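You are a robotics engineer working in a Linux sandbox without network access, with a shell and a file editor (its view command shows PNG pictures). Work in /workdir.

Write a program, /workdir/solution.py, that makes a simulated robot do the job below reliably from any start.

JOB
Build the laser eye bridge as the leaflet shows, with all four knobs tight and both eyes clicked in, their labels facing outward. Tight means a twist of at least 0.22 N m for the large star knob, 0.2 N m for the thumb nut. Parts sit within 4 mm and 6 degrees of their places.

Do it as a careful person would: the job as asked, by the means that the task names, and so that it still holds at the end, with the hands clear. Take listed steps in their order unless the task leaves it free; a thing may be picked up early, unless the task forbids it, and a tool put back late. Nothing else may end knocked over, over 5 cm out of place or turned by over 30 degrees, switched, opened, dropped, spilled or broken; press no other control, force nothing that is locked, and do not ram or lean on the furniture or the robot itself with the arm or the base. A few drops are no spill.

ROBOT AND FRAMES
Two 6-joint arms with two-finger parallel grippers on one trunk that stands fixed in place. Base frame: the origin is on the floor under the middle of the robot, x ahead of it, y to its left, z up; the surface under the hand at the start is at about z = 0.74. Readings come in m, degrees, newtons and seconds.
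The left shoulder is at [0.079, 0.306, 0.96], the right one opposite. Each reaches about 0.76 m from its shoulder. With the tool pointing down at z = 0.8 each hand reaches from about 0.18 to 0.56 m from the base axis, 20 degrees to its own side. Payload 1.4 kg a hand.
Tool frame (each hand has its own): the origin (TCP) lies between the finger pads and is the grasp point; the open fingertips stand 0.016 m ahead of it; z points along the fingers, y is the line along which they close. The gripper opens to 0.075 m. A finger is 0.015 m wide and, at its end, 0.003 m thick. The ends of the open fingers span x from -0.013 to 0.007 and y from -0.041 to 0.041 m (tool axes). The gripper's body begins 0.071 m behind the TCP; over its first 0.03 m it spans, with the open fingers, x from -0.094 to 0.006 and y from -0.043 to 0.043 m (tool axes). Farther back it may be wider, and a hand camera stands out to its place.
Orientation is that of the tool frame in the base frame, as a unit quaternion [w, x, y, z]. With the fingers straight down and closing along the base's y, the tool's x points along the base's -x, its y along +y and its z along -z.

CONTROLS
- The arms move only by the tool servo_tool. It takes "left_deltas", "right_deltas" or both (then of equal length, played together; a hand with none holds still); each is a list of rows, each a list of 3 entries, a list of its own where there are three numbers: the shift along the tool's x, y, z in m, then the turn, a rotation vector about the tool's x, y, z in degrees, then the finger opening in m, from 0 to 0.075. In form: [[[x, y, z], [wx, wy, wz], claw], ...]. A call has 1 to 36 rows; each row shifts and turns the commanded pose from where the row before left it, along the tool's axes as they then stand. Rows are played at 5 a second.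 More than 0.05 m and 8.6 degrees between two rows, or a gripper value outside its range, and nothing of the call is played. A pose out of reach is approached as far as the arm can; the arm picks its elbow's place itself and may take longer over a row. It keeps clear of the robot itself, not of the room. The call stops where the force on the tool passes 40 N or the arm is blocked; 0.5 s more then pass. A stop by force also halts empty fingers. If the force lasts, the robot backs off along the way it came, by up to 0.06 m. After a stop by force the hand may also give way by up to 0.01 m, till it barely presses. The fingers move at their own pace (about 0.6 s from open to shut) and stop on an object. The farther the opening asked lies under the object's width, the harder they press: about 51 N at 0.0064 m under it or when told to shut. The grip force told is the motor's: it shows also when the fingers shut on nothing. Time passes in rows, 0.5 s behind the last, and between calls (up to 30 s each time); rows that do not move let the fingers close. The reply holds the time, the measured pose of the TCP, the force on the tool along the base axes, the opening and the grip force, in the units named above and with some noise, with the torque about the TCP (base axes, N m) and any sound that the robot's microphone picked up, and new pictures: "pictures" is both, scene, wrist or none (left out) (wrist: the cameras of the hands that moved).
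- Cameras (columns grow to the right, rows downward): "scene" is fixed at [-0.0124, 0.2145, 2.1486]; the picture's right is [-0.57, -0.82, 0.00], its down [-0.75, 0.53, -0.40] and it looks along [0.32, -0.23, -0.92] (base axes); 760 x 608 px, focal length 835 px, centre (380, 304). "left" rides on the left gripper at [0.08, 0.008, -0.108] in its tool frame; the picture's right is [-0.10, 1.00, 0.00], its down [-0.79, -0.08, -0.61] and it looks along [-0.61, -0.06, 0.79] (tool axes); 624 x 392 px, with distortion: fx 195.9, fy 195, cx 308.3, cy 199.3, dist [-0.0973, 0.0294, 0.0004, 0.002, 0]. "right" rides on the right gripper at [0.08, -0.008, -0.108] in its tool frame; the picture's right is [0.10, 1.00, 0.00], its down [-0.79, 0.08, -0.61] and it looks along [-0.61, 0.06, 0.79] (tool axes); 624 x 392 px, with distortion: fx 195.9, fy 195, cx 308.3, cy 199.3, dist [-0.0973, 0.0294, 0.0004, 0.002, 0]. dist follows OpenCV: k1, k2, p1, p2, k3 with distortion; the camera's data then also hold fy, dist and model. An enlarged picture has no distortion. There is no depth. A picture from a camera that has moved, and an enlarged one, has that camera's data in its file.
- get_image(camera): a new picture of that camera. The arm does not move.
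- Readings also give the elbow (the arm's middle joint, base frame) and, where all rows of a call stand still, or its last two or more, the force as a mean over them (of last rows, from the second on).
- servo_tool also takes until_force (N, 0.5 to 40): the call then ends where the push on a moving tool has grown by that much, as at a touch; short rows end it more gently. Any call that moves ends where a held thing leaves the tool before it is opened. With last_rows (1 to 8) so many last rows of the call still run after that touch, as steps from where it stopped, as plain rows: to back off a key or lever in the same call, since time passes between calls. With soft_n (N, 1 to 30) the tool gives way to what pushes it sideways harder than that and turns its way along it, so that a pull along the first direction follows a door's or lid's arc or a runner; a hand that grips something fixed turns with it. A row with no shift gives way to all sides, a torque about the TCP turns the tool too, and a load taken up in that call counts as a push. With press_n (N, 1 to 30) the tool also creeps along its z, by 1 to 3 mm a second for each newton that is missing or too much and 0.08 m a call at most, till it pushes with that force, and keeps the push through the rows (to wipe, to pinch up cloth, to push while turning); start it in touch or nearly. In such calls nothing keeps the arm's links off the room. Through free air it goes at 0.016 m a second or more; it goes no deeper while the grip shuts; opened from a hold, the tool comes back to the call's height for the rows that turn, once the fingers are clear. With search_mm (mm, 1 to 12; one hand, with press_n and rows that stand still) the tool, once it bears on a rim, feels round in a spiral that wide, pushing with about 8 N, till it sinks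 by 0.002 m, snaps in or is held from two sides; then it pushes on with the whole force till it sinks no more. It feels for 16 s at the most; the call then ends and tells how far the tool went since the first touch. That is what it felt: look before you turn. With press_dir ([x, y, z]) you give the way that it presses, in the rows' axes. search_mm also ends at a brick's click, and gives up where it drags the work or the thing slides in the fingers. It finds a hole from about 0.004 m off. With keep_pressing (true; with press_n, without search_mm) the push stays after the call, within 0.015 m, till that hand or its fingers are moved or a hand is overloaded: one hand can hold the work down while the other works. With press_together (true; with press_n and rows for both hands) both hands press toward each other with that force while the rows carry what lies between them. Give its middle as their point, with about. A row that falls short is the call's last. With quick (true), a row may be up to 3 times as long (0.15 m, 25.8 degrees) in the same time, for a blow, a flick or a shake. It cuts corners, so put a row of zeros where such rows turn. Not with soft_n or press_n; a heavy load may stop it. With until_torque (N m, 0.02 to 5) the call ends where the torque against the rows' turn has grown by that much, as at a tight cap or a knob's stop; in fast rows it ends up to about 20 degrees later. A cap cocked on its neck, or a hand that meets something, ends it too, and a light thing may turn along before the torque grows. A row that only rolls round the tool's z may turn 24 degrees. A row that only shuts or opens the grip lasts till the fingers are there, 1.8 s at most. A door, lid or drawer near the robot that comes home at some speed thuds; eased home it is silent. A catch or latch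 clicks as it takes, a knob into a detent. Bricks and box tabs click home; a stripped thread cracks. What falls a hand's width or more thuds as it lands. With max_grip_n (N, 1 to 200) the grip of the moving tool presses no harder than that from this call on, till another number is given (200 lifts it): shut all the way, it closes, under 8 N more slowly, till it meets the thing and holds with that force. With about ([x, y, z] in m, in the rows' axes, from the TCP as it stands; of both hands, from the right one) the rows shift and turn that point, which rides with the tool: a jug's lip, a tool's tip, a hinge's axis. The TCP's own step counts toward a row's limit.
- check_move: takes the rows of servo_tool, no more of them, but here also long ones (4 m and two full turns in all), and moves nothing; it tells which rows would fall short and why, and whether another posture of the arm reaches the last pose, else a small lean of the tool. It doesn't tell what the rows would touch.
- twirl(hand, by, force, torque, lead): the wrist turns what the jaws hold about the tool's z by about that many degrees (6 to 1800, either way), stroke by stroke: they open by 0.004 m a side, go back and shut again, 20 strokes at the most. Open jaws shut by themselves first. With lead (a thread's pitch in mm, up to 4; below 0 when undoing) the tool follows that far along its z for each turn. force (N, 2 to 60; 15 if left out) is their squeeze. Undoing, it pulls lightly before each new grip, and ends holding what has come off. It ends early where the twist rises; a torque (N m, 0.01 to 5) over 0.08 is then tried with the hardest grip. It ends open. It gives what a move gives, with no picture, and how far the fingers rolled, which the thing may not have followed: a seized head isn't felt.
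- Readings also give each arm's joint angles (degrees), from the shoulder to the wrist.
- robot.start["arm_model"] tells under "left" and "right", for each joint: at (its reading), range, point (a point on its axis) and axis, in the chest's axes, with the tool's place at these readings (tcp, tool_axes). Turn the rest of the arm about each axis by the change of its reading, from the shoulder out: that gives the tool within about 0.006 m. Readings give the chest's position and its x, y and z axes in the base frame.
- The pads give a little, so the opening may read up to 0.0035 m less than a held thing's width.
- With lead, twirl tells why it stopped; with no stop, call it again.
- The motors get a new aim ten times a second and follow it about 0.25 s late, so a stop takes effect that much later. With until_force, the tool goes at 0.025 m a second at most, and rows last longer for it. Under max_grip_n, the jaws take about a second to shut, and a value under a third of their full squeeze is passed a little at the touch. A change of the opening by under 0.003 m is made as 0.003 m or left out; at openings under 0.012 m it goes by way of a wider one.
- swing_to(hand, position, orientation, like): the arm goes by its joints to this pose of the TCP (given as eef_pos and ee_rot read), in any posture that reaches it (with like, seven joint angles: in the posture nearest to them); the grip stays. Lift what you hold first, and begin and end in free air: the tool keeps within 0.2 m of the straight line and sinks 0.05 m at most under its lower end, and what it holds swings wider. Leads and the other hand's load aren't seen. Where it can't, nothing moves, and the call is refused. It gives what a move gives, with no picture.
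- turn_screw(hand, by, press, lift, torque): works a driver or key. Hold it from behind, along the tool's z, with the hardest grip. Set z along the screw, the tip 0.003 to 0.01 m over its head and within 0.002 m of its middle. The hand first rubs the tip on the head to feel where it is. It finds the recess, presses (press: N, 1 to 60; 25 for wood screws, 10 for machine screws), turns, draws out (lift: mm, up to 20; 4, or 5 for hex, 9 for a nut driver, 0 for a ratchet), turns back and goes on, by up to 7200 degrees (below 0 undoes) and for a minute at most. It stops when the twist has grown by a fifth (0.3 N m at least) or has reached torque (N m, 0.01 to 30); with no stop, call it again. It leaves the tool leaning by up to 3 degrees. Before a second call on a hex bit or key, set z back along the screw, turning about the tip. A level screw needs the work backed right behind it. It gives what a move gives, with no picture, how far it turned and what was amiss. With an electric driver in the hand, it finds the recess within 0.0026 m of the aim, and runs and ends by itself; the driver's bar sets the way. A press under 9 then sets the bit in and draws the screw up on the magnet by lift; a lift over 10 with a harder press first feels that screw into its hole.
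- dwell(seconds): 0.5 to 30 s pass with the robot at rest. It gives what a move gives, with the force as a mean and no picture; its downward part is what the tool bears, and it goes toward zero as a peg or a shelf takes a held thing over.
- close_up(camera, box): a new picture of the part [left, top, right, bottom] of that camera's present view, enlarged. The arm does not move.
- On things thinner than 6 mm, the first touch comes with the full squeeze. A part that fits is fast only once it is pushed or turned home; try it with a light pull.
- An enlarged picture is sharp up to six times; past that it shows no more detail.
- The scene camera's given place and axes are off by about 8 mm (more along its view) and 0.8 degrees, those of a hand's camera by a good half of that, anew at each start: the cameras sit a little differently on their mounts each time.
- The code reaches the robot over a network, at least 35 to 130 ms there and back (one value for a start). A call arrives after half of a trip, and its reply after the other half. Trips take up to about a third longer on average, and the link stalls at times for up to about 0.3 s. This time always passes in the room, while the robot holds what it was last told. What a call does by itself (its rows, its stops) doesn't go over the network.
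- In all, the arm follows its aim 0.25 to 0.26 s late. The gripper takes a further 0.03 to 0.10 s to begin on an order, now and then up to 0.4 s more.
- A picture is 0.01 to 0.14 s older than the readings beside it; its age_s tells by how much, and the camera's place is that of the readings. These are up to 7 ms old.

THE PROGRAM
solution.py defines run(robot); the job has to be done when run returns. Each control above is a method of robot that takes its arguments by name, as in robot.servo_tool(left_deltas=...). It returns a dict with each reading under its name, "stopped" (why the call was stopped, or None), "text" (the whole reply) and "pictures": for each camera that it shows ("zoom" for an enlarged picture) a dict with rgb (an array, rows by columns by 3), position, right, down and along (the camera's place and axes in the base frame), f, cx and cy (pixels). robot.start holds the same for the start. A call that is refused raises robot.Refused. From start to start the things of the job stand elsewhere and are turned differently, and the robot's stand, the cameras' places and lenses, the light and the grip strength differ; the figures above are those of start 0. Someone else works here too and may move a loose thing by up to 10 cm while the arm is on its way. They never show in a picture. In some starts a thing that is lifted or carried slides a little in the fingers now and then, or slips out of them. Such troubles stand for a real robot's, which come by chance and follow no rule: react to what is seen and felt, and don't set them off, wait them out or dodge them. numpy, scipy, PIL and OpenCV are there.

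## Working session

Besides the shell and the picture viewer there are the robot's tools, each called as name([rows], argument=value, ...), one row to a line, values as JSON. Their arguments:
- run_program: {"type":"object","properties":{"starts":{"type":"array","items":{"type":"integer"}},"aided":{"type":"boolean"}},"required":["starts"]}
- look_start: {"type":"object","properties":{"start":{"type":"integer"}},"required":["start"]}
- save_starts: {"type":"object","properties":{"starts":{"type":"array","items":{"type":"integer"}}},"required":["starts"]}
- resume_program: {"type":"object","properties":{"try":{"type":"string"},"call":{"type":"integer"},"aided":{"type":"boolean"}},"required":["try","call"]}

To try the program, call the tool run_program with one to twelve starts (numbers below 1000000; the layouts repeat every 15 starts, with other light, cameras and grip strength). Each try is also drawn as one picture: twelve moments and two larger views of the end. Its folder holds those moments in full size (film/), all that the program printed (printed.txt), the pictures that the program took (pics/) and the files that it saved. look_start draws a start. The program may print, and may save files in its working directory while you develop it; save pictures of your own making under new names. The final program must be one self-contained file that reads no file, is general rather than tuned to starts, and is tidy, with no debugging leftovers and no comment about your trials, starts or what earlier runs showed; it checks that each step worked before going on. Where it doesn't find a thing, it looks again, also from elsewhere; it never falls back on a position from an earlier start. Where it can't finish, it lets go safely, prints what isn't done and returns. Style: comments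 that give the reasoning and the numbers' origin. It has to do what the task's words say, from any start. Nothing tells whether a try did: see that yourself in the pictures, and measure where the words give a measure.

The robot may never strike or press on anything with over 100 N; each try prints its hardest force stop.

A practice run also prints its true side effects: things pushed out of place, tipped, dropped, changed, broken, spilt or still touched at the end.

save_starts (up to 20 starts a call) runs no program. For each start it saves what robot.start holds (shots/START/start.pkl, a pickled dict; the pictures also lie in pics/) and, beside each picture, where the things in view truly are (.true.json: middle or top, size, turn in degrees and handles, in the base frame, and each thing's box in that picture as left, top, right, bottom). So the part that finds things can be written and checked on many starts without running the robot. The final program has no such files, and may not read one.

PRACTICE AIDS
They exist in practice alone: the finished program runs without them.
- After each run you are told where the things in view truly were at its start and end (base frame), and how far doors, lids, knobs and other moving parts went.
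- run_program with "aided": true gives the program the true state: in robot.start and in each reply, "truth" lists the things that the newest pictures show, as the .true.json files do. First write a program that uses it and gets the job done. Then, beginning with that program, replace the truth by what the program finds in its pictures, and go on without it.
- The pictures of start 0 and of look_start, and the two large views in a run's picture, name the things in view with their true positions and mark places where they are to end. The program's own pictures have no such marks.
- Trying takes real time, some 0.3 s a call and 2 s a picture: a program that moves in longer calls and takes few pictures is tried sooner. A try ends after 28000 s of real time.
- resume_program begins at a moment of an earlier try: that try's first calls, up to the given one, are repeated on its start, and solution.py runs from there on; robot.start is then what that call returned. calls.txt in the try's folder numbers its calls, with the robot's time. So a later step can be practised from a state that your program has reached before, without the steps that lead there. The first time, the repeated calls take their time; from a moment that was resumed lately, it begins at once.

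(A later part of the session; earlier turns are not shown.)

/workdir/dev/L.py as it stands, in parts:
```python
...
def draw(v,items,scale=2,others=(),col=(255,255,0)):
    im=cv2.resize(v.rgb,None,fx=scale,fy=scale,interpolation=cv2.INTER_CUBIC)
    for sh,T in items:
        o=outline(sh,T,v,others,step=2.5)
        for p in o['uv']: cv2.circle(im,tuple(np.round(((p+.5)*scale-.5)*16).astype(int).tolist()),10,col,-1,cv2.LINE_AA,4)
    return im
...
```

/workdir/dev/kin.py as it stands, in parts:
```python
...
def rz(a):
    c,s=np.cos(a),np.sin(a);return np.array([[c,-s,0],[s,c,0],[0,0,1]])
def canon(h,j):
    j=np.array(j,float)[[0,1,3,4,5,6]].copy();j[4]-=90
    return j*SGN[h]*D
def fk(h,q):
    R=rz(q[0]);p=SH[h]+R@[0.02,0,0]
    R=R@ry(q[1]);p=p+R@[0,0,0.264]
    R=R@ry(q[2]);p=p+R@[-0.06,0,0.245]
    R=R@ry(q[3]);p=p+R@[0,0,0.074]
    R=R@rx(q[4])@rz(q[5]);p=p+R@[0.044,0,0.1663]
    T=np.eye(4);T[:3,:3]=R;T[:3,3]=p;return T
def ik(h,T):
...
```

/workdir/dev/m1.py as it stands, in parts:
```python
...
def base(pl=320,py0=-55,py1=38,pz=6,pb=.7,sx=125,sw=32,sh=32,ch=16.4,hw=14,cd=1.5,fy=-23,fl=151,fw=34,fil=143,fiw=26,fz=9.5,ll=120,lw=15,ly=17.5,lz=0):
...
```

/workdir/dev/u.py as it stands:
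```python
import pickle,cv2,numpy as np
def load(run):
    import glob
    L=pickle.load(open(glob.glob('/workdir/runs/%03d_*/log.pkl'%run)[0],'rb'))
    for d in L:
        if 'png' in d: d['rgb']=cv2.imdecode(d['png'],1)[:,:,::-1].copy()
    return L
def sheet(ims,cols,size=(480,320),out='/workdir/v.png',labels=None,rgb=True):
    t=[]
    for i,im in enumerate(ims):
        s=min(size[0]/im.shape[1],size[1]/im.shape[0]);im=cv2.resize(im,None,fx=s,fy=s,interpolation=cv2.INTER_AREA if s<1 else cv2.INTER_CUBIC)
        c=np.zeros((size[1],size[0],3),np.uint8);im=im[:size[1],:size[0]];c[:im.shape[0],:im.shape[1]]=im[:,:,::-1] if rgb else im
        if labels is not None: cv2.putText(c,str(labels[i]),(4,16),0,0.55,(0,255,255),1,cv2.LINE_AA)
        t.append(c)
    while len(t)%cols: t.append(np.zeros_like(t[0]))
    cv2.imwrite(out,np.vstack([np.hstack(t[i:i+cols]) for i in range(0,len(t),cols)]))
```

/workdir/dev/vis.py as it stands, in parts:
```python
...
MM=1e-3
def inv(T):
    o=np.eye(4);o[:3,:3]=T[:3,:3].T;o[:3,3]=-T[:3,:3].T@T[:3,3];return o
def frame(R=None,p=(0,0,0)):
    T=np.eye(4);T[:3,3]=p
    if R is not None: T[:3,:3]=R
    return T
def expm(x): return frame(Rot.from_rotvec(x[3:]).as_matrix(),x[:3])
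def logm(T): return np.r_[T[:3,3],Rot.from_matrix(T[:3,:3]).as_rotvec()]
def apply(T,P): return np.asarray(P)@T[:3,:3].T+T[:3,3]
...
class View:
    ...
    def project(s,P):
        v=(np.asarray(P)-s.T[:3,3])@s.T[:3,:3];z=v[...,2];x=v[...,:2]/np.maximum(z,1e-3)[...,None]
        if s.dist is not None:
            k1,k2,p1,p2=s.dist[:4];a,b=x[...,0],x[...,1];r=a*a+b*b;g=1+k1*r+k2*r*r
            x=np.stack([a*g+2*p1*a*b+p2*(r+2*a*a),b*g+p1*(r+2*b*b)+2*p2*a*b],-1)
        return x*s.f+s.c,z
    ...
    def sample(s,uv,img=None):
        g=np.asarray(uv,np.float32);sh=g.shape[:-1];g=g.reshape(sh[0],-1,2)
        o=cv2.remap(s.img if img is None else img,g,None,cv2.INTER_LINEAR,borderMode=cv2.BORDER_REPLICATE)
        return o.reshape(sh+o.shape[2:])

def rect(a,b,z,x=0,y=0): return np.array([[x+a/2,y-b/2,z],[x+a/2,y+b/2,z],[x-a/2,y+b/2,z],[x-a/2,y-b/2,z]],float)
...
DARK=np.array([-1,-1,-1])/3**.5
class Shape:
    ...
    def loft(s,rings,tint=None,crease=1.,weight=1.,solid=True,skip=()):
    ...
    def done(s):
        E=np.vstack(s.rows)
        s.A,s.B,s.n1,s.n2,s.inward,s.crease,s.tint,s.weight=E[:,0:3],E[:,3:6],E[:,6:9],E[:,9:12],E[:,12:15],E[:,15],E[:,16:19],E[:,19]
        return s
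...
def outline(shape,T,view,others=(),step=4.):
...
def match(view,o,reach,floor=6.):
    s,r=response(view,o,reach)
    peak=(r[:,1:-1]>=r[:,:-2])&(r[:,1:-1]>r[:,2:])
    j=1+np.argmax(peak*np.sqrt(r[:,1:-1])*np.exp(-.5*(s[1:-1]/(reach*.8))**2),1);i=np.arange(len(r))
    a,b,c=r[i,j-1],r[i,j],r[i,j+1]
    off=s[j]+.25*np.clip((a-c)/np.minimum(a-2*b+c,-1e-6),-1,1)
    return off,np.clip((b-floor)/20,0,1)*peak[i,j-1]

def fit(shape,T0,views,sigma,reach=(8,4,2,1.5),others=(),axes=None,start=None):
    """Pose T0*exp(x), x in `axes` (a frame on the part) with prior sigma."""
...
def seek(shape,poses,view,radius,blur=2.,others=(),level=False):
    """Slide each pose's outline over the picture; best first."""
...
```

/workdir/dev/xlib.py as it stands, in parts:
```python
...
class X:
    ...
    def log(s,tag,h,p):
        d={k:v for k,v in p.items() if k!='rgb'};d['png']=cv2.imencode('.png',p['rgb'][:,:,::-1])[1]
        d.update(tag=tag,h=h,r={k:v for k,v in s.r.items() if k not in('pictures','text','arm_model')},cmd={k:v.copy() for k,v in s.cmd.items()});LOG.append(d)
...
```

View /workdir/v.png

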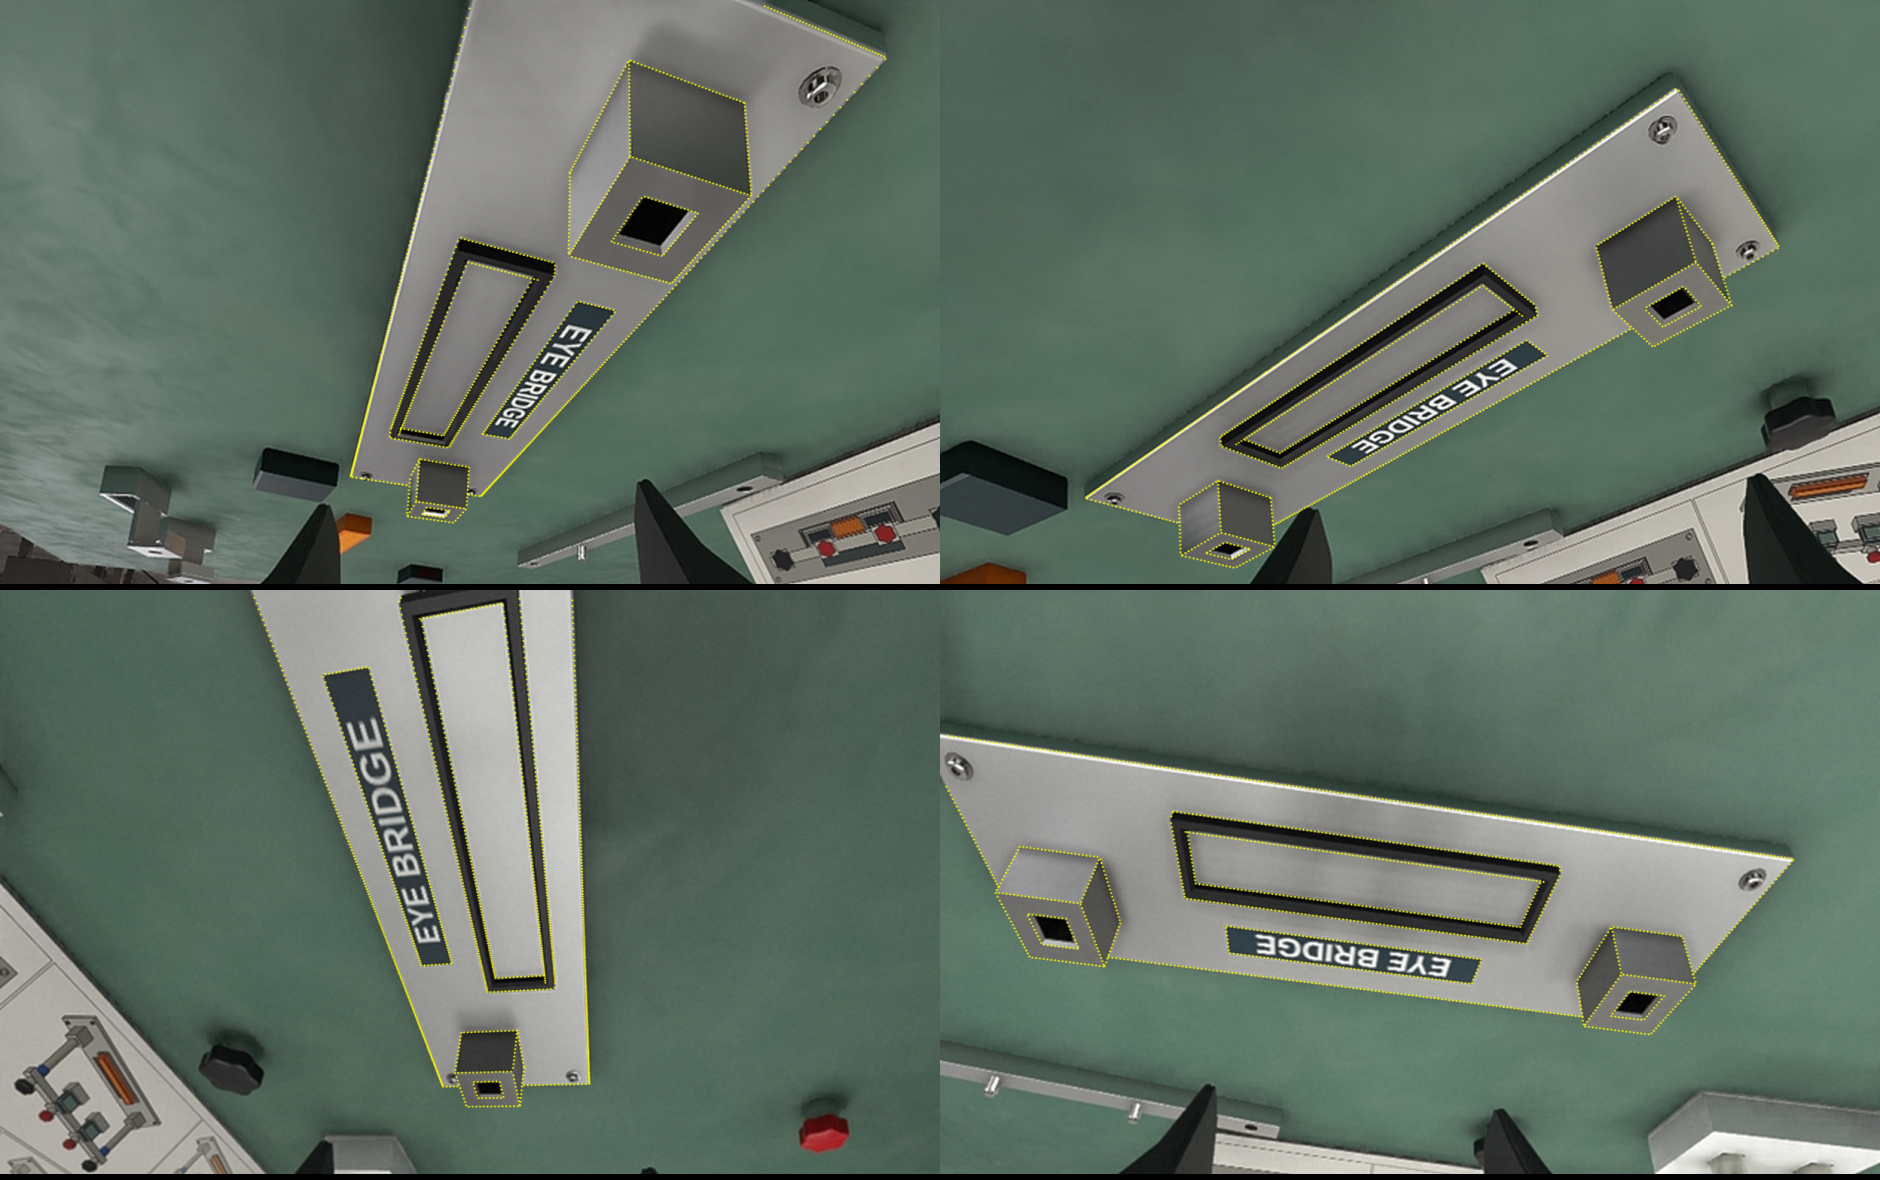

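View /workdir/v1.png

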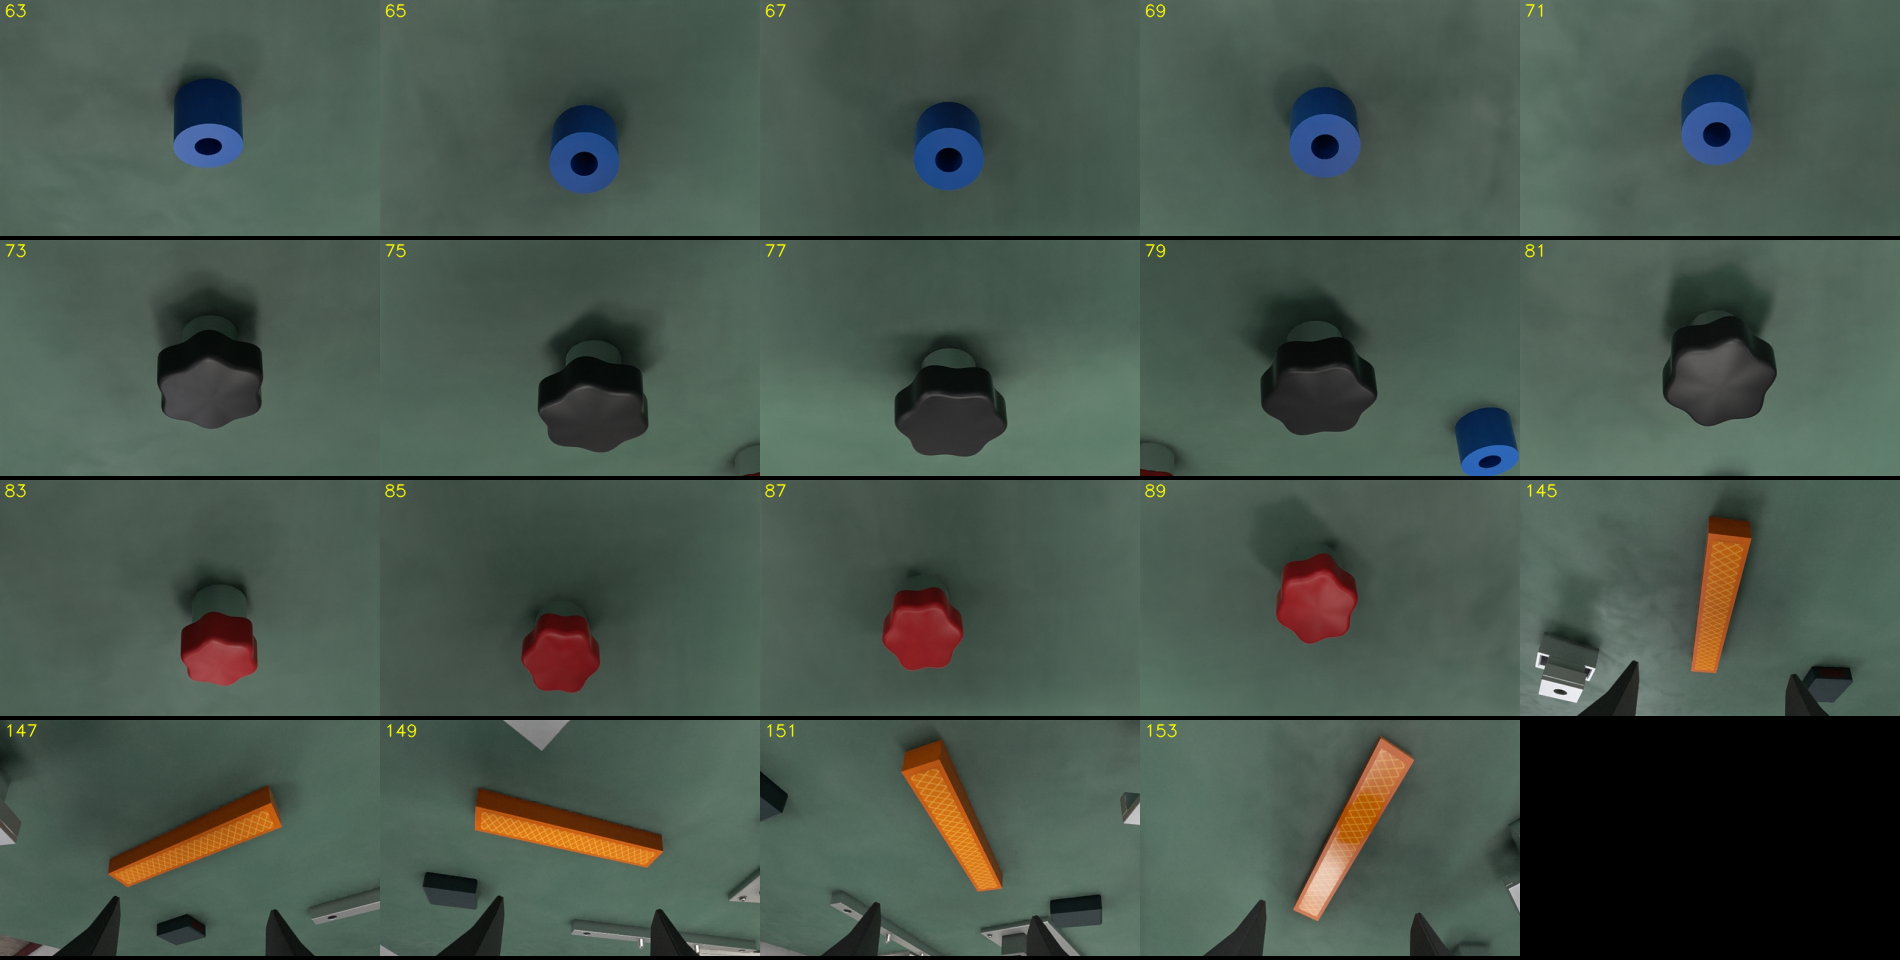

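```bash
cd /workdir/dev; sed -i "s/def load(run):/def load(run,st='*'):/; s#%03d_\*/log.pkl'%run#%03d_start%s/log.pkl'%(run,st)#" u.py; python3 -c "
from L import *
L=load(5,10)
I=[i for i,d in enumerate(L) if d['tag'] in('handz',)]
sheet([L[i]['rgb'] for i in I[:6]],3,(600,480),labels=I)
L=load(5,8)
I=[i for i,d in enumerate(L) if d['tag'] in('z_post','z_bar')]
I=I[:8:]+I[-10::3]
sheet([L[i]['rgb'] for i in I],4,(450,282),'../v1.png',labels=I)
for d in L:
  if d['tag']=='press':
    r=d['r'];print(d['cmd']['left'][2,3].round(3),r['left_eef_pos'],np.array(r.get('left_mean force')),r['left_moment'],(ik('left',d['cmd']['left'])-canon('left',r['left_joint angles']))/D,r['stopped'] is not None)
"
```

```text
0.78 [0.4037, 0.3842, 0.7857] [-0.47 -0.38  1.7 ] [0.01, 0.03, 0.05] [-0.39  0.57  0.67 -0.42  0.34 -0.24] False
0.768 [0.4023, 0.3833, 0.773] [-0.96 -0.38  1.71] [0.04, 0.03, 0.02] [-0.29  0.59  0.58 -0.65  0.34 -0.14] False
0.756 [0.403, 0.3829, 0.762] [0.08 0.32 2.19] [0.04, 0.05, 0.0] [-0.19  0.7   0.56 -0.65  0.34 -0.14] False
0.744 [0.403, 0.3829, 0.7562] [-1.49 -0.03  8.69] [-0.08, 0.04, 0.0] [-0.19  1.79  0.52 -1.69  0.34 -0.14] False
0.732 [0.4027, 0.3832, 0.7554] [-2.37 -0.52 14.51] [-0.06, 0.08, -0.01] [-0.19  3.64  0.65 -3.68  0.34 -0.14] False
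0.72 [0.4026, 0.3834, 0.7542] [-5.81 -1.18 22.73] [-0.04, 0.14, 0.04] [-0.29  5.47  0.86 -5.72  0.34 -0.24] False
0.708 [0.4029, 0.383, 0.7534] [-7.58 -1.18 29.61] [-0.15, 0.17, 0.01] [-0.19  6.96  1.64 -8.59  0.34 -0.14] False
0.696 [0.4011, 0.3829, 0.7491] [-7.51 -1.66 34.46] [-0.06, 0.25, -0.01] [ -0.29   8.1    2.2  -11.28   0.34  -0.24] False
0.684 [0.3913, 0.381, 0.7557] None [-0.04, 0.11, 0.02] [ -0.29  11.09   2.23 -16.81   0.44  -0.24] True
0.78 [0.4037, 0.3834, 0.8488] [ 0.64 -0.31  2.24] [0.06, 0.07, 0.06] [ -0.    13.61   7.02 -21.45   0.73  -0.16] False
0.768 [0.4033, 0.3827, 0.8353] [1.37 0.17 1.72] [0.0, 0.06, 0.03] [ -0.    14.29   5.98 -21.3    0.73  -0.16] False
0.756 [0.404, 0.3837, 0.8235] [ 0.84 -0.48  2.32] [-0.01, 0.08, 0.01] [ -0.1   15.08   5.28 -21.39   0.63  -0.16] False
0.744 [0.404, 0.3833, 0.8116] [ 0.39 -0.16  1.99] [-0.01, 0.03, 0.08] [ -0.1   15.96   4.32 -21.3    0.63  -0.16] False
0.732 [0.4035, 0.3825, 0.7984] [0.35 0.49 2.12] [-0.02, 0.05, 0.0] [  0.1   16.5    3.28 -20.71   0.73  -0.16] False
0.72 [0.4031, 0.3834, 0.7864] [ 0.59 -0.13  2.44] [0.01, 0.07, 0.02] [ -0.1   17.19   2.28 -20.5    0.63  -0.16] False
0.708 [0.4022, 0.3833, 0.7743] [ 1.28 -0.21  1.01] [0.01, 0.06, 0.05] [ -0.1   17.9    1.22 -20.15   0.63  -0.16] False
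0.696 [0.4023, 0.3833, 0.7631] [ 0.23 -0.24  2.24] [0.01, 0.06, 0.03] [ -0.1   18.51   0.2  -19.63   0.63  -0.16] False
0.684 [0.4023, 0.3833, 0.759] [-6.6  -1.44 14.42] [-0.07, 0.05, -0.01] [ -0.1   20.61  -1.19 -19.75   0.63  -0.16] False
0.672 [0.402, 0.3834, 0.7573] [-16.32  -4.01  32.76] [-0.05, 0.28, 0.03] [ -0.2   23.58  -2.82 -20.39   0.43  -0.16] False
0.68 [0.402, 0.3835, 0.7581] [-11.42  -3.4   20.9 ] [-0.04, 0.27, 0.02] [ -0.3   21.54  -2.18 -18.99   0.43  -0.16] False
0.7 [0.3976, 0.3819, 0.7603] [ 0.76 -0.37 -3.17] [-0.01, -0.01, 0.02] [ -0.2   17.17   0.02 -19.02   0.43  -0.16] False
0.72 [0.3981, 0.3825, 0.7802] [ 0.37 -0.64 -3.49] [0.02, -0.05, -0.01] [ -0.3   16.49   1.58 -19.8    0.43  -0.16] False
0.74 [0.3973, 0.3823, 0.8006] [-0.17 -0.82 -2.78] [0.03, -0.01, 0.03] [ -0.3   15.66   2.99 -20.48   0.43  -0.16] False
0.76 [0.3984, 0.3824, 0.8205] [ 0.7  -0.07 -2.49] [0.01, -0.04, 0.01] [ -0.2   14.3    4.54 -20.57   0.43  -0.16] False
0.78 [0.3992, 0.3829, 0.8405] [ 0.06 -0.57 -3.05] [0.01, -0.03, 0.04] [ -0.3   12.61   6.22 -20.65   0.43  -0.16] False
```

View /workdir/v.png

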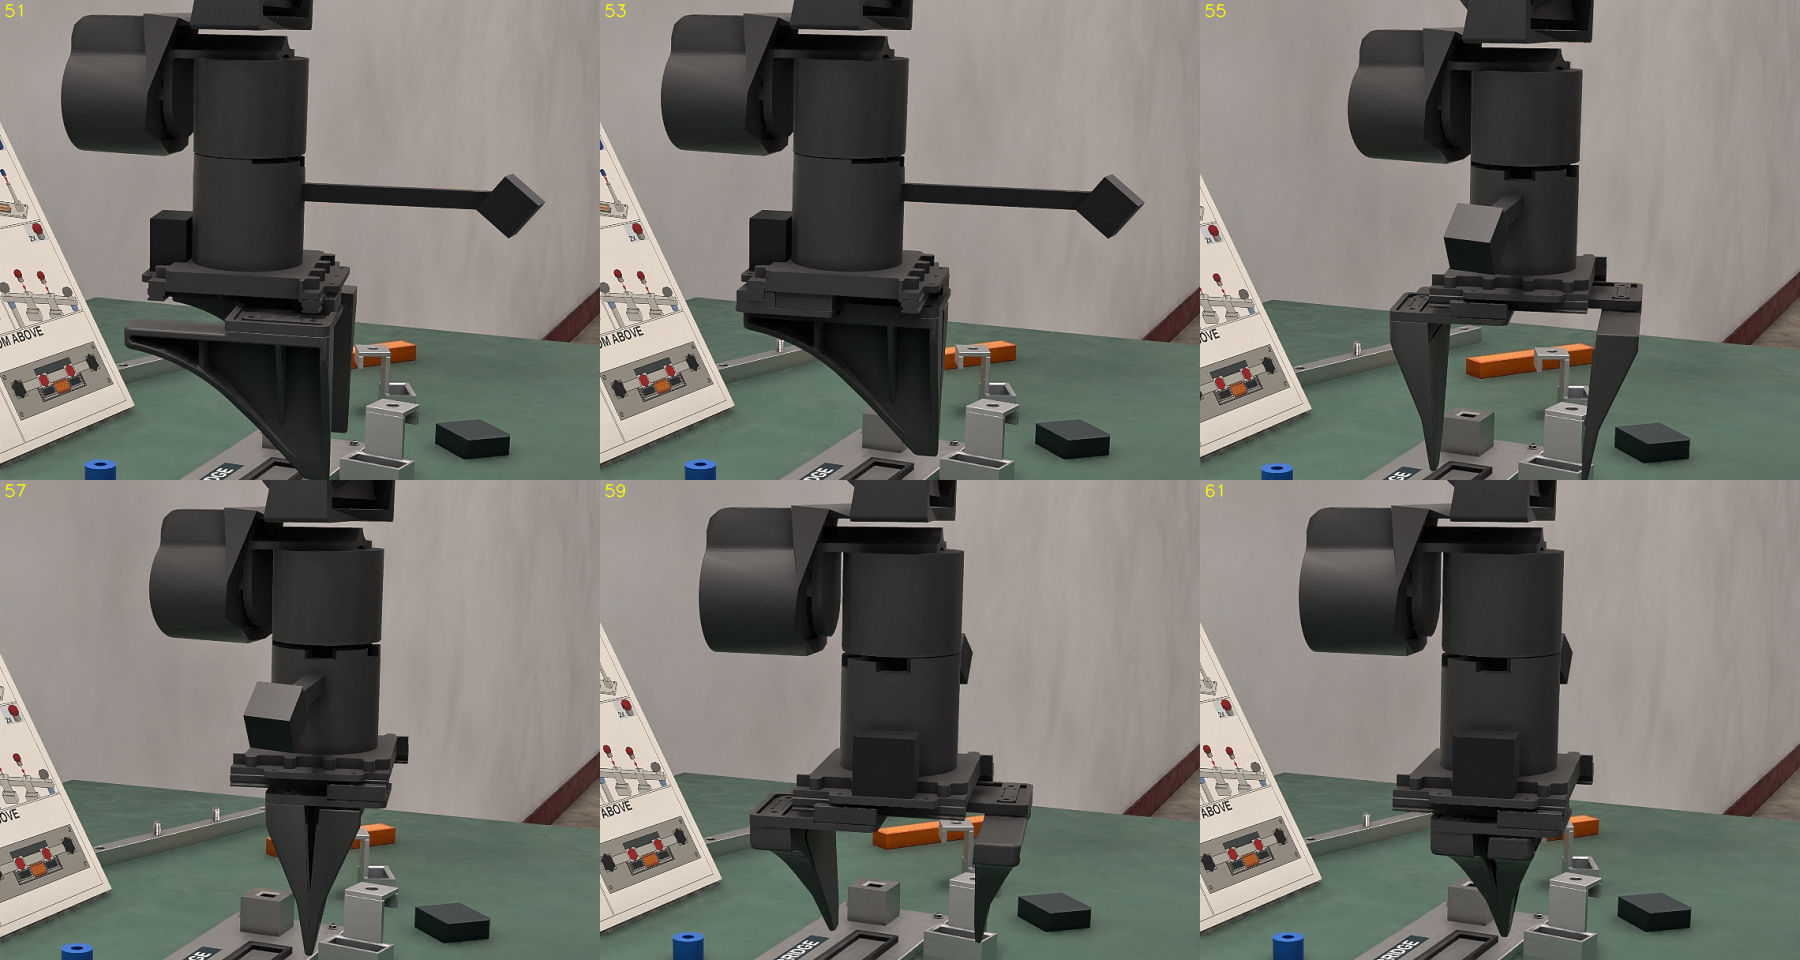

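View /workdir/v1.png

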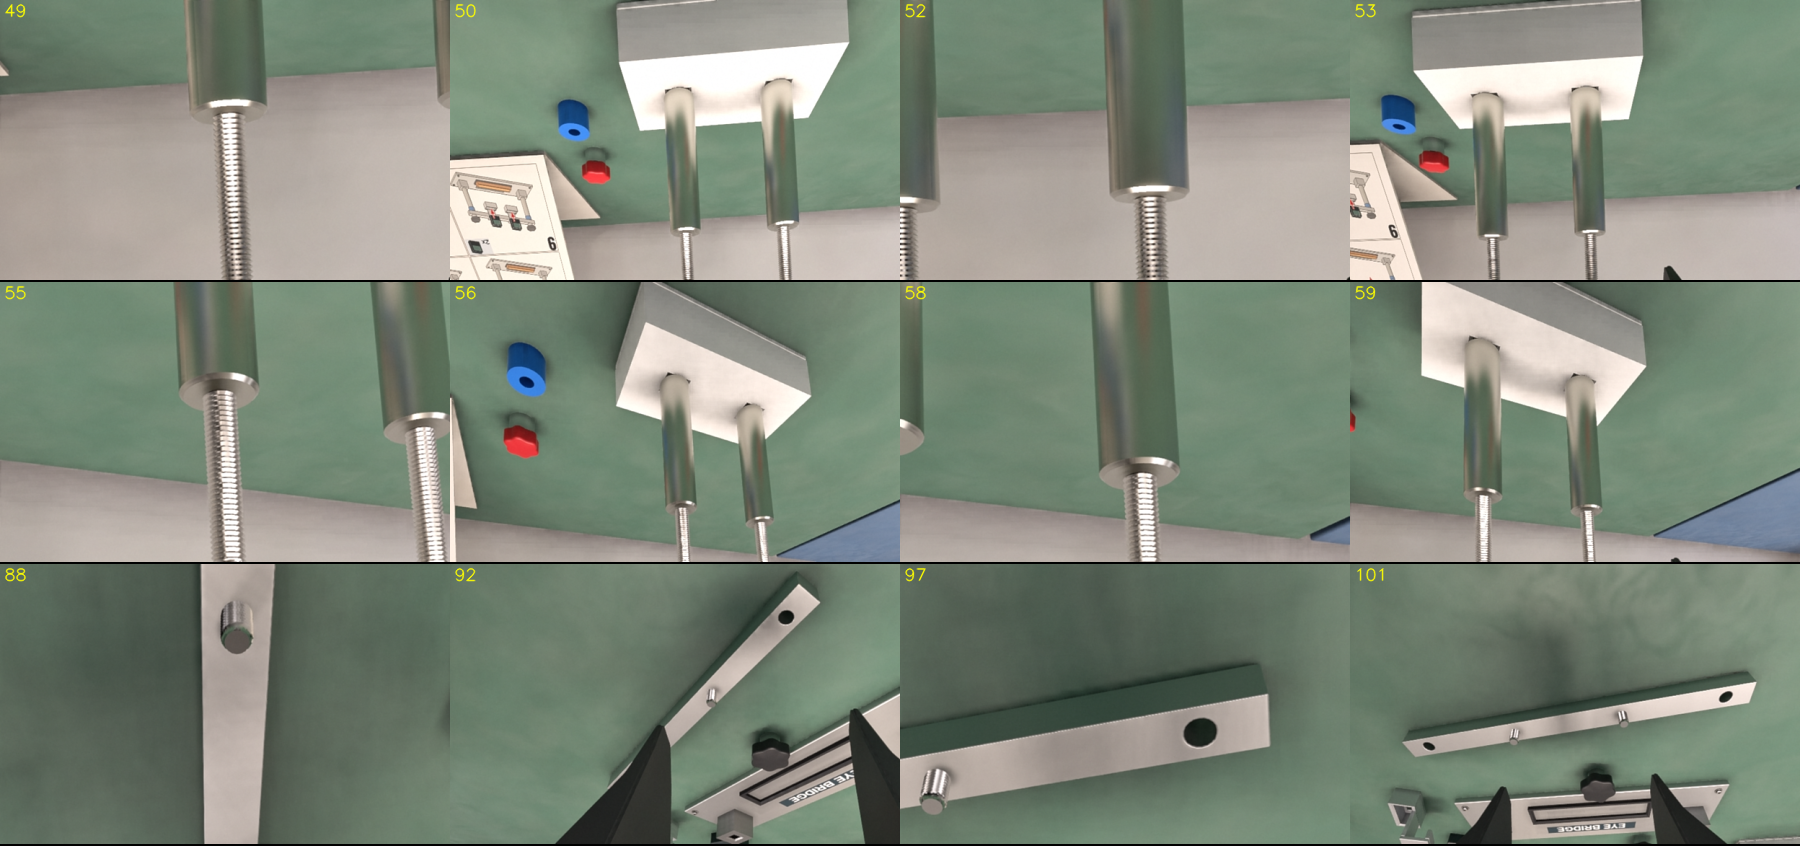

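```bash
cd /workdir/dev
cat > m4.py <<'E'
from L import *
from m1 import base
from scipy.optimize import least_squares
par,_=pickle.load(open('m2.pkl','rb'));B=base(**par).done()
def nomcam(h):
    s=1 if h=='left' else -1
    return frame(Rot.from_matrix(np.array([[-.0975*s,.9952,0],[-.7866,-.0771*s,-.6126],[-.6097,-.0597*s,.7904]]).T).as_matrix(),[.08,.0075*s,-.1086])
def readq(r,h):
    q=canon(h,r[h+'_joint angles']);T=fk(h,q);w=r[h+'_ee_rot'];R=Rot.from_quat([*w[1:],w[0]]).as_matrix()
    f=lambda q:(lambda T:np.r_[(T[:3,3]-r[h+'_eef_pos'])/1e-4,Rot.from_matrix(T[:3,:3]@R.T).as_rotvec()/(.05*D)])(fk(h,q))
    e=f(q);J=np.array([(f(q+1e-6*a)-e)/1e-6 for a in np.eye(6)]).T
    return q-np.linalg.solve(J.T@J+np.eye(6)/(.04*D)**2,J.T@e)
def calib(L,T0):
    O=[];last={}
    for i,d in enumerate(L):
        h=d['h']
        if h=='scene': continue
        d['q']=readq(d['r'],h);qc=ik(h,d['cmd'][h])
        if qc is None: qc=d['q']
        if h not in last: last[h]=(qc,np.zeros(6))
        s=np.clip(last[h][1]+(qc-last[h][0])/(.5*D),-1,1);last[h]=(qc,s);d['dir']=s
    for i,d in enumerate(L):
        if d['tag']=='cal':
            v=View(d);z=View(L[i+1])
            c=seek(B,[T0@frame(rz(a*D)) for a in(-6,-3,0,3,6)],v,30,3)
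            T,q,n,C=fit(B,c[0][1],[v],[.02]*3+[.1]*3,(8,6,4,3,2,1.5))
            T,q,n,C=fit(B,T,[z],[.02]*3+[.1]*3,(6,4,3,2,1.5,1.5))
            if q>.8: O.append(dict(d,P=inv(z.T)@T))
            else: print('bad',i,q)
    def cam(o,x):
        y=x[3:].reshape(2,-1)[int(o['h']=='right')];T=fk(o['h'],o['q']+y[:6]-y[12:18]*o['dir']);M=nomcam(o['h']);M=frame(p=y[6:9])@M@expm(np.r_[0,0,0,y[9:12]]);return T,M
    def res(x,show=False):
        Bp=frame(p=[x[0],x[1],0])@T0@frame(rz(x[2]));out=[]
        for o in O:
            T,M=cam(o,x);C=T@M;out.append(np.r_[(inv(C)@Bp)[:3,3]-o['P'][:3,3],logm(inv(C)@Bp@inv(o['P']))[3:]]*[1e3,1e3,1e3,1/D,1/D,1/D])
        out=np.array(out)
        if show: return out,Bp
        return np.r_[(out/[.3,.3,.3,.1,.1,.1]).ravel(),(x[3:].reshape(2,-1)/np.r_[[3*D]*6,[.005]*3,[.5*D]*3,[.2*D]*6]).ravel()]
    s=least_squares(res,np.zeros(39),loss='soft_l1');r,Bp=res(s.x,True);sd=np.sqrt(np.diag(np.linalg.inv(s.jac.T@s.jac)))
    print('rms',r.std(0),Bp[:3,3]*1e3,s.x[2]/D)
    for y in list(s.x[3:].reshape(2,-1))+[sd[3:21]]: print('  ',y[:6]/D,y[6:9]*1e3,y[9:12]/D,y[12:18]/D)
    for d in L:
        if d['h']!='scene': d['tool'],d['mount']=cam(d,s.x)
        else: d['tool']=fk('left',readq(d['r'],'left')+s.x[3:9])
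        d.pop('rgb',None)
    return Bp
if __name__=='__main__':
  for run,st,y in[(4,0,-.09),(5,8,.11),(5,10,.11)]:
    L=load(run,st);Bp=calib(L,frame(rz(-90*D),[.508,y,.74]));pickle.dump((L,Bp),open('cal_%d.pkl'%st,'wb'))
E
python3 m4.py
cat > m5.py <<'E'
from L import *
from m4 import B
L,Bp=pickle.load(open('cal_10.pkl','rb'))
for d in L: d['rgb']=cv2.imdecode(d['png'],1)[:,:,::-1].copy()
i=[i for i,d in enumerate(L) if d['tag']=='s_base'][0]
v=View(L[i]);c=seek(B,[Bp],v,120,4);T,q,n,C=fit(B,c[0][1],[v],[.01]*3+[.015]*3,(8,6,4,2,1.5));print(q,logm(inv(Bp)@T)*1e3);corr=Bp@inv(T)
ims=[]
for i,pl in((53,'xz'),(55,'yz')):
    v=View(L[i]);v.T=corr@v.T;T=L[i]['tool'];a,b=np.meshgrid(np.arange(-170,130,1/3),np.arange(-230,40,1/3))
    P=np.stack([a,0*a,b] if pl=='xz' else [0*a+5,a+20,b],-1)*MM
    im=v.sample(v.project(apply(T,P))[0]);im=(255*(im/255)**.6).astype(np.uint8).copy()
    for x in range(-160,130,20):
        u=(x+170)*3;cv2.line(im,(u,0),(u,900),(0,200,255) if x+(20 if pl=='yz' else 0) else(255,0,0),1);cv2.putText(im,str(x+(20 if pl=='yz' else 0)),(u+2,12),0,.4,(255,255,0))
    for z in range(-220,40,20): u=(z+230)*3;cv2.line(im,(0,u),(900,u),(0,200,255) if z else (255,0,0),1);cv2.putText(im,str(z),(2,u-2),0,.4,(255,255,0))
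    ims.append(im)
sheet(ims,2,(900,810))
E
python3 m5.py
```

```text
bad 18 0.7429034874290349
bad 26 0.7453798767967146
bad 30 0.7913117546848382
bad 40 0.6329305135951662
bad 52 0.7133131618759455
bad 54 0.7516181229773463
bad 56 0.6336295283663704
rms [0.39 0.55 0.51 0.23 0.13 0.1 ] [508.89 -85.28 740.  ] 1.7798447691438193
   [ 2.06  0.27  0.47  2.11 -0.47  0.23] [ 2.28 -1.48 -0.28] [ 0.32 -0.43 -0.22] [ 0.14  0.01 -0.02  0.01  0.07  0.05]
   [ 0.47 -0.01  0.55 -2.66 -2.87 -0.24] [ 1.34 -1.91 -5.85] [ 0.01 -0.15 -0.07] [0.16 0.03 0.06 0.06 0.06 0.04]
   [0.07 0.12 0.17 0.12 0.05 0.6 ] [0.36 1.34 0.47] [0.05 0.36 0.47] [0.02 0.02 0.02 0.02 0.04 0.04]
rms [0.23 0.54 0.34 0.18 0.13 0.08] [500.86 106.65 740.  ] 0.9257689691786662
   [ 1.15 -0.14  0.86  1.    0.3  -1.34] [ 3.21 -0.52 11.47] [0.17 0.11 0.06] [0.15 0.06 0.03 0.03 0.04 0.08]
   [ 1.07  0.5   0.24 -0.63  1.56  0.8 ] [-2.78 -7.89 -1.64] [ 0.07 -0.17  0.02] [ 0.15  0.01 -0.03  0.    0.06  0.03]
   [0.19 0.1  0.17 0.12 0.05 0.51] [0.33 1.13 0.48] [0.06 0.3  0.39] [0.02 0.02 0.04 0.04 0.03 0.04]
rms [0.34 1.03 1.41 0.35 0.1  0.11] [507.95  97.85 740.  ] 0.1519739622517614
   [ 0.66 -0.17  0.5  -0.85  1.46 -2.01] [ 1.49 -2.83  0.25] [0.3  0.28 0.22] [0.17 0.04 0.04 0.08 0.02 0.1 ]
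   [-0.42  0.7   0.36 -0.4   0.9  -0.13] [-1.53  1.48  1.33] [ 0.01 -0.19 -0.19] [ 0.1   0.02 -0.03 -0.01 -0.02 -0.03]
   [0.19 0.12 0.19 0.13 0.05 0.58] [0.39 1.28 0.54] [0.07 0.35 0.45] [0.02 0.02 0.04 0.04 0.03 0.04]
0.8988358089120835 [-19.49 -15.45  -9.6   -0.73  14.94  -4.91]
```

View /workdir/v.png

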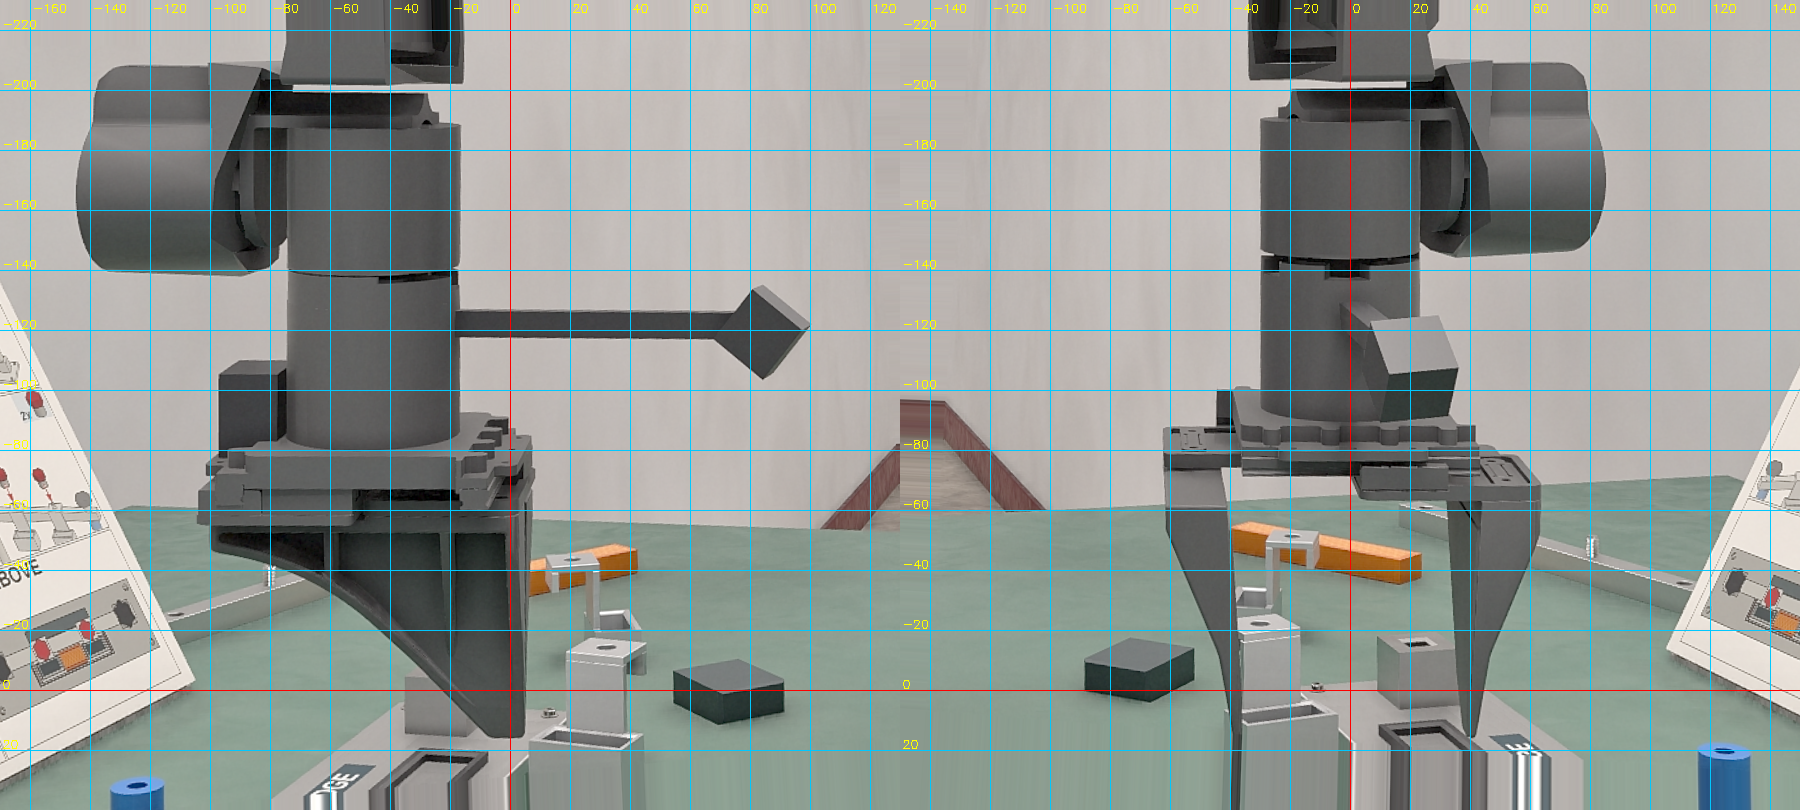

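```bash
cd /workdir/dev; cat >> L.py <<'E'
def lsq(scene,par,free,sig,reach=(6,4,3,2,2,1.5)):
    """scene(par)-> list of (shape,T,view,others)"""
    p0=dict(par)
    for L in reach:
        S=scene(par);O=[outline(s,T,v,ot,3) for s,T,v,ot in S];ok=[len(o['P'])>3 for o in O]
        M=[match(x[2],o,L) for x,o,k in zip(S,O,ok) if k];off=np.concatenate([m[0] for m in M]);q=np.concatenate([m[1] for m in M])*np.concatenate([o['w'] for o,k in zip(O,ok) if k])
        J=[]
        for f in free:
            S2=scene({**par,f:par[f]+.01})
            J.append(np.concatenate([((v.project(apply(T,s.A[o['k']]+(s.B-s.A)[o['k']]*o['t'][:,None]))[0]-o['uv'])*o['n']).sum(1) for (s,T,v,_),o,k in zip(S2,O,ok) if k])/.01)
        J=np.array(J).T;sg=np.array([sig(f) for f in free]);x=np.array([par[f]-p0[f] for f in free]);d=0*x
        for c in(L,L/2,L/3):
            w=q/(1+((off-J@d)/c)**2)**2;H=J.T@(J*w[:,None])+np.diag(sg**-2.)*(1 if L<3 else 4);d=np.linalg.solve(H,J.T@(w*off)-x/sg**2)
        for f,a in zip(free,d): par[f]+=a
    sd=np.sqrt(np.diag(np.linalg.inv(H)))*.4
    print('med %.3f'%np.median(np.abs(off[q>.3])),' '.join('%s=%.2f(%.2f)'%(k,par[k],s) for k,s in zip(free,sd)))
def cal(st):
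    L,Bp=pickle.load(open('cal_%d.pkl'%st,'rb'))
    for d in L:
        if 'png' in d: d['rgb']=cv2.imdecode(d['png'],1)[:,:,::-1].copy()
    return L,Bp
def cv(d):
    v=View(d)
    if 'mount' in d: v.T=d['tool']@d['mount']
    return v
E
cat > m6.py <<'E'
from L import *
import functools
ZS=[-50,-36,-22,-10,2,13,16]
@functools.lru_cache(64)
def finger(sg,xs,ys,x1,yi):
    s=Shape();R=[]
    for z,x0,y,xx,y0 in zip(ZS,xs,ys,x1,yi):
        R.append(rect(xx-x0,y-y0,z,(xx+x0)/2,sg*(y+y0)/2))
    s.loft(R,tint=DARK,crease=0,solid=False,skip=(0,));return s.done()
par=dict(zip(['x%d'%i for i in range(7)],[-92,-61,-42,-29,-18,-9.5,-6]));par.update(zip(['y%d'%i for i in range(7)],[23,17,11,6,4,2.5,1.5]));par.update(xa=5.5,xb=4,yi=0,yj=0)
V=[]
for st in(8,10):
    L,Bp=cal(st)
    for d in L:
        if d['tag']=='fing':
            c='%d%s'%(st,d['h'][0]);V.append((c,View(d),d['mount'],d['r'][d['h']+'_width']))
            for k in range(6): par[c+str(k)]=0
def scene(p):
    S=[];F={sg:finger(sg,tuple(p['x%d'%i] for i in range(7)),tuple(p['y%d'%i] for i in range(7)),(p['xa'],)*6+(p['xb'],),(p['yi'],)*6+(p['yj'],)) for sg in(-1,1)}
    for c,v,M,w in V:
        v.T=M;E=expm(np.array([p[c+str(k)] for k in range(6)])*[MM,MM,MM,D,D,D])
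        for sg in(-1,1):
            if w>.01: S.append((F[sg],E@frame(p=[0,sg*w/2,0]),v,()))
    return S
sig=lambda f:5 if f[0] in 'xy' else [.5,1.2,.5,.2,.2,.2][int(f[-1])]
lsq(scene,par,[k for k in par if k[0] not in'xy'],sig,(20,14,10,6))
lsq(scene,par,list(par),sig,(10,8,6,4,3,2,2))
S=scene(par);sheet([draw(S[i][2],[S[i][:2],S[i+1][:2]]) for i in(0,4,12,20)],2,(900,560))
E
python3 m6.py
```

```text
med 0.973 8l0=2.57(0.01) 8l1=-0.50(0.01) 8l2=-0.61(0.02) 8l3=-0.05(0.01) 8l4=0.20(0.02) 8l5=-0.31(0.02) 8r0=2.14(0.01) 8r1=0.44(0.01) 8r2=-2.94(0.03) 8r3=-0.12(0.01) 8r4=0.22(0.02) 8r5=-0.98(0.02) 10l0=2.57(0.01) 10l1=-0.58(0.01) 10l2=-0.22(0.02) 10l3=-0.07(0.01) 10l4=0.23(0.02) 10l5=-0.33(0.02) 10r0=2.01(0.01) 10r1=1.65(0.01) 10r2=-2.38(0.02) 10r3=-0.06(0.01) 10r4=0.23(0.02) 10r5=0.22(0.02)
med 0.220 x0=-92.00(2.00) x1=-45.14(0.21) x2=-36.86(0.13) x3=-29.90(0.12) x4=-22.81(0.12) x5=-13.55(0.13) x6=-7.02(0.13) y0=24.22(0.03) y1=18.46(0.02) y2=12.55(0.02) y3=7.64(0.02) y4=5.55(0.01) y5=3.60(0.01) y6=5.60(0.02) xa=3.68(0.10) xb=3.90(0.10) yi=0.55(0.01) yj=-0.06(0.01) 8l0=2.56(0.10) 8l1=-0.57(0.01) 8l2=-0.96(0.04) 8l3=-0.12(0.01) 8l4=-0.01(0.04) 8l5=-0.18(0.02) 8r0=2.17(0.10) 8r1=0.90(0.01) 8r2=-2.63(0.05) 8r3=0.01(0.01) 8r4=0.05(0.03) 8r5=-0.33(0.02) 10l0=2.61(0.10) 10l1=-0.62(0.01) 10l2=-0.35(0.04) 10l3=-0.11(0.01) 10l4=-0.06(0.04) 10l5=-0.15(0.01) 10r0=2.04(0.10) 10r1=1.71(0.01) 10r2=-2.44(0.04) 10r3=-0.03(0.01) 10r4=0.02(0.04) 10r5=-0.05(0.01)
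```

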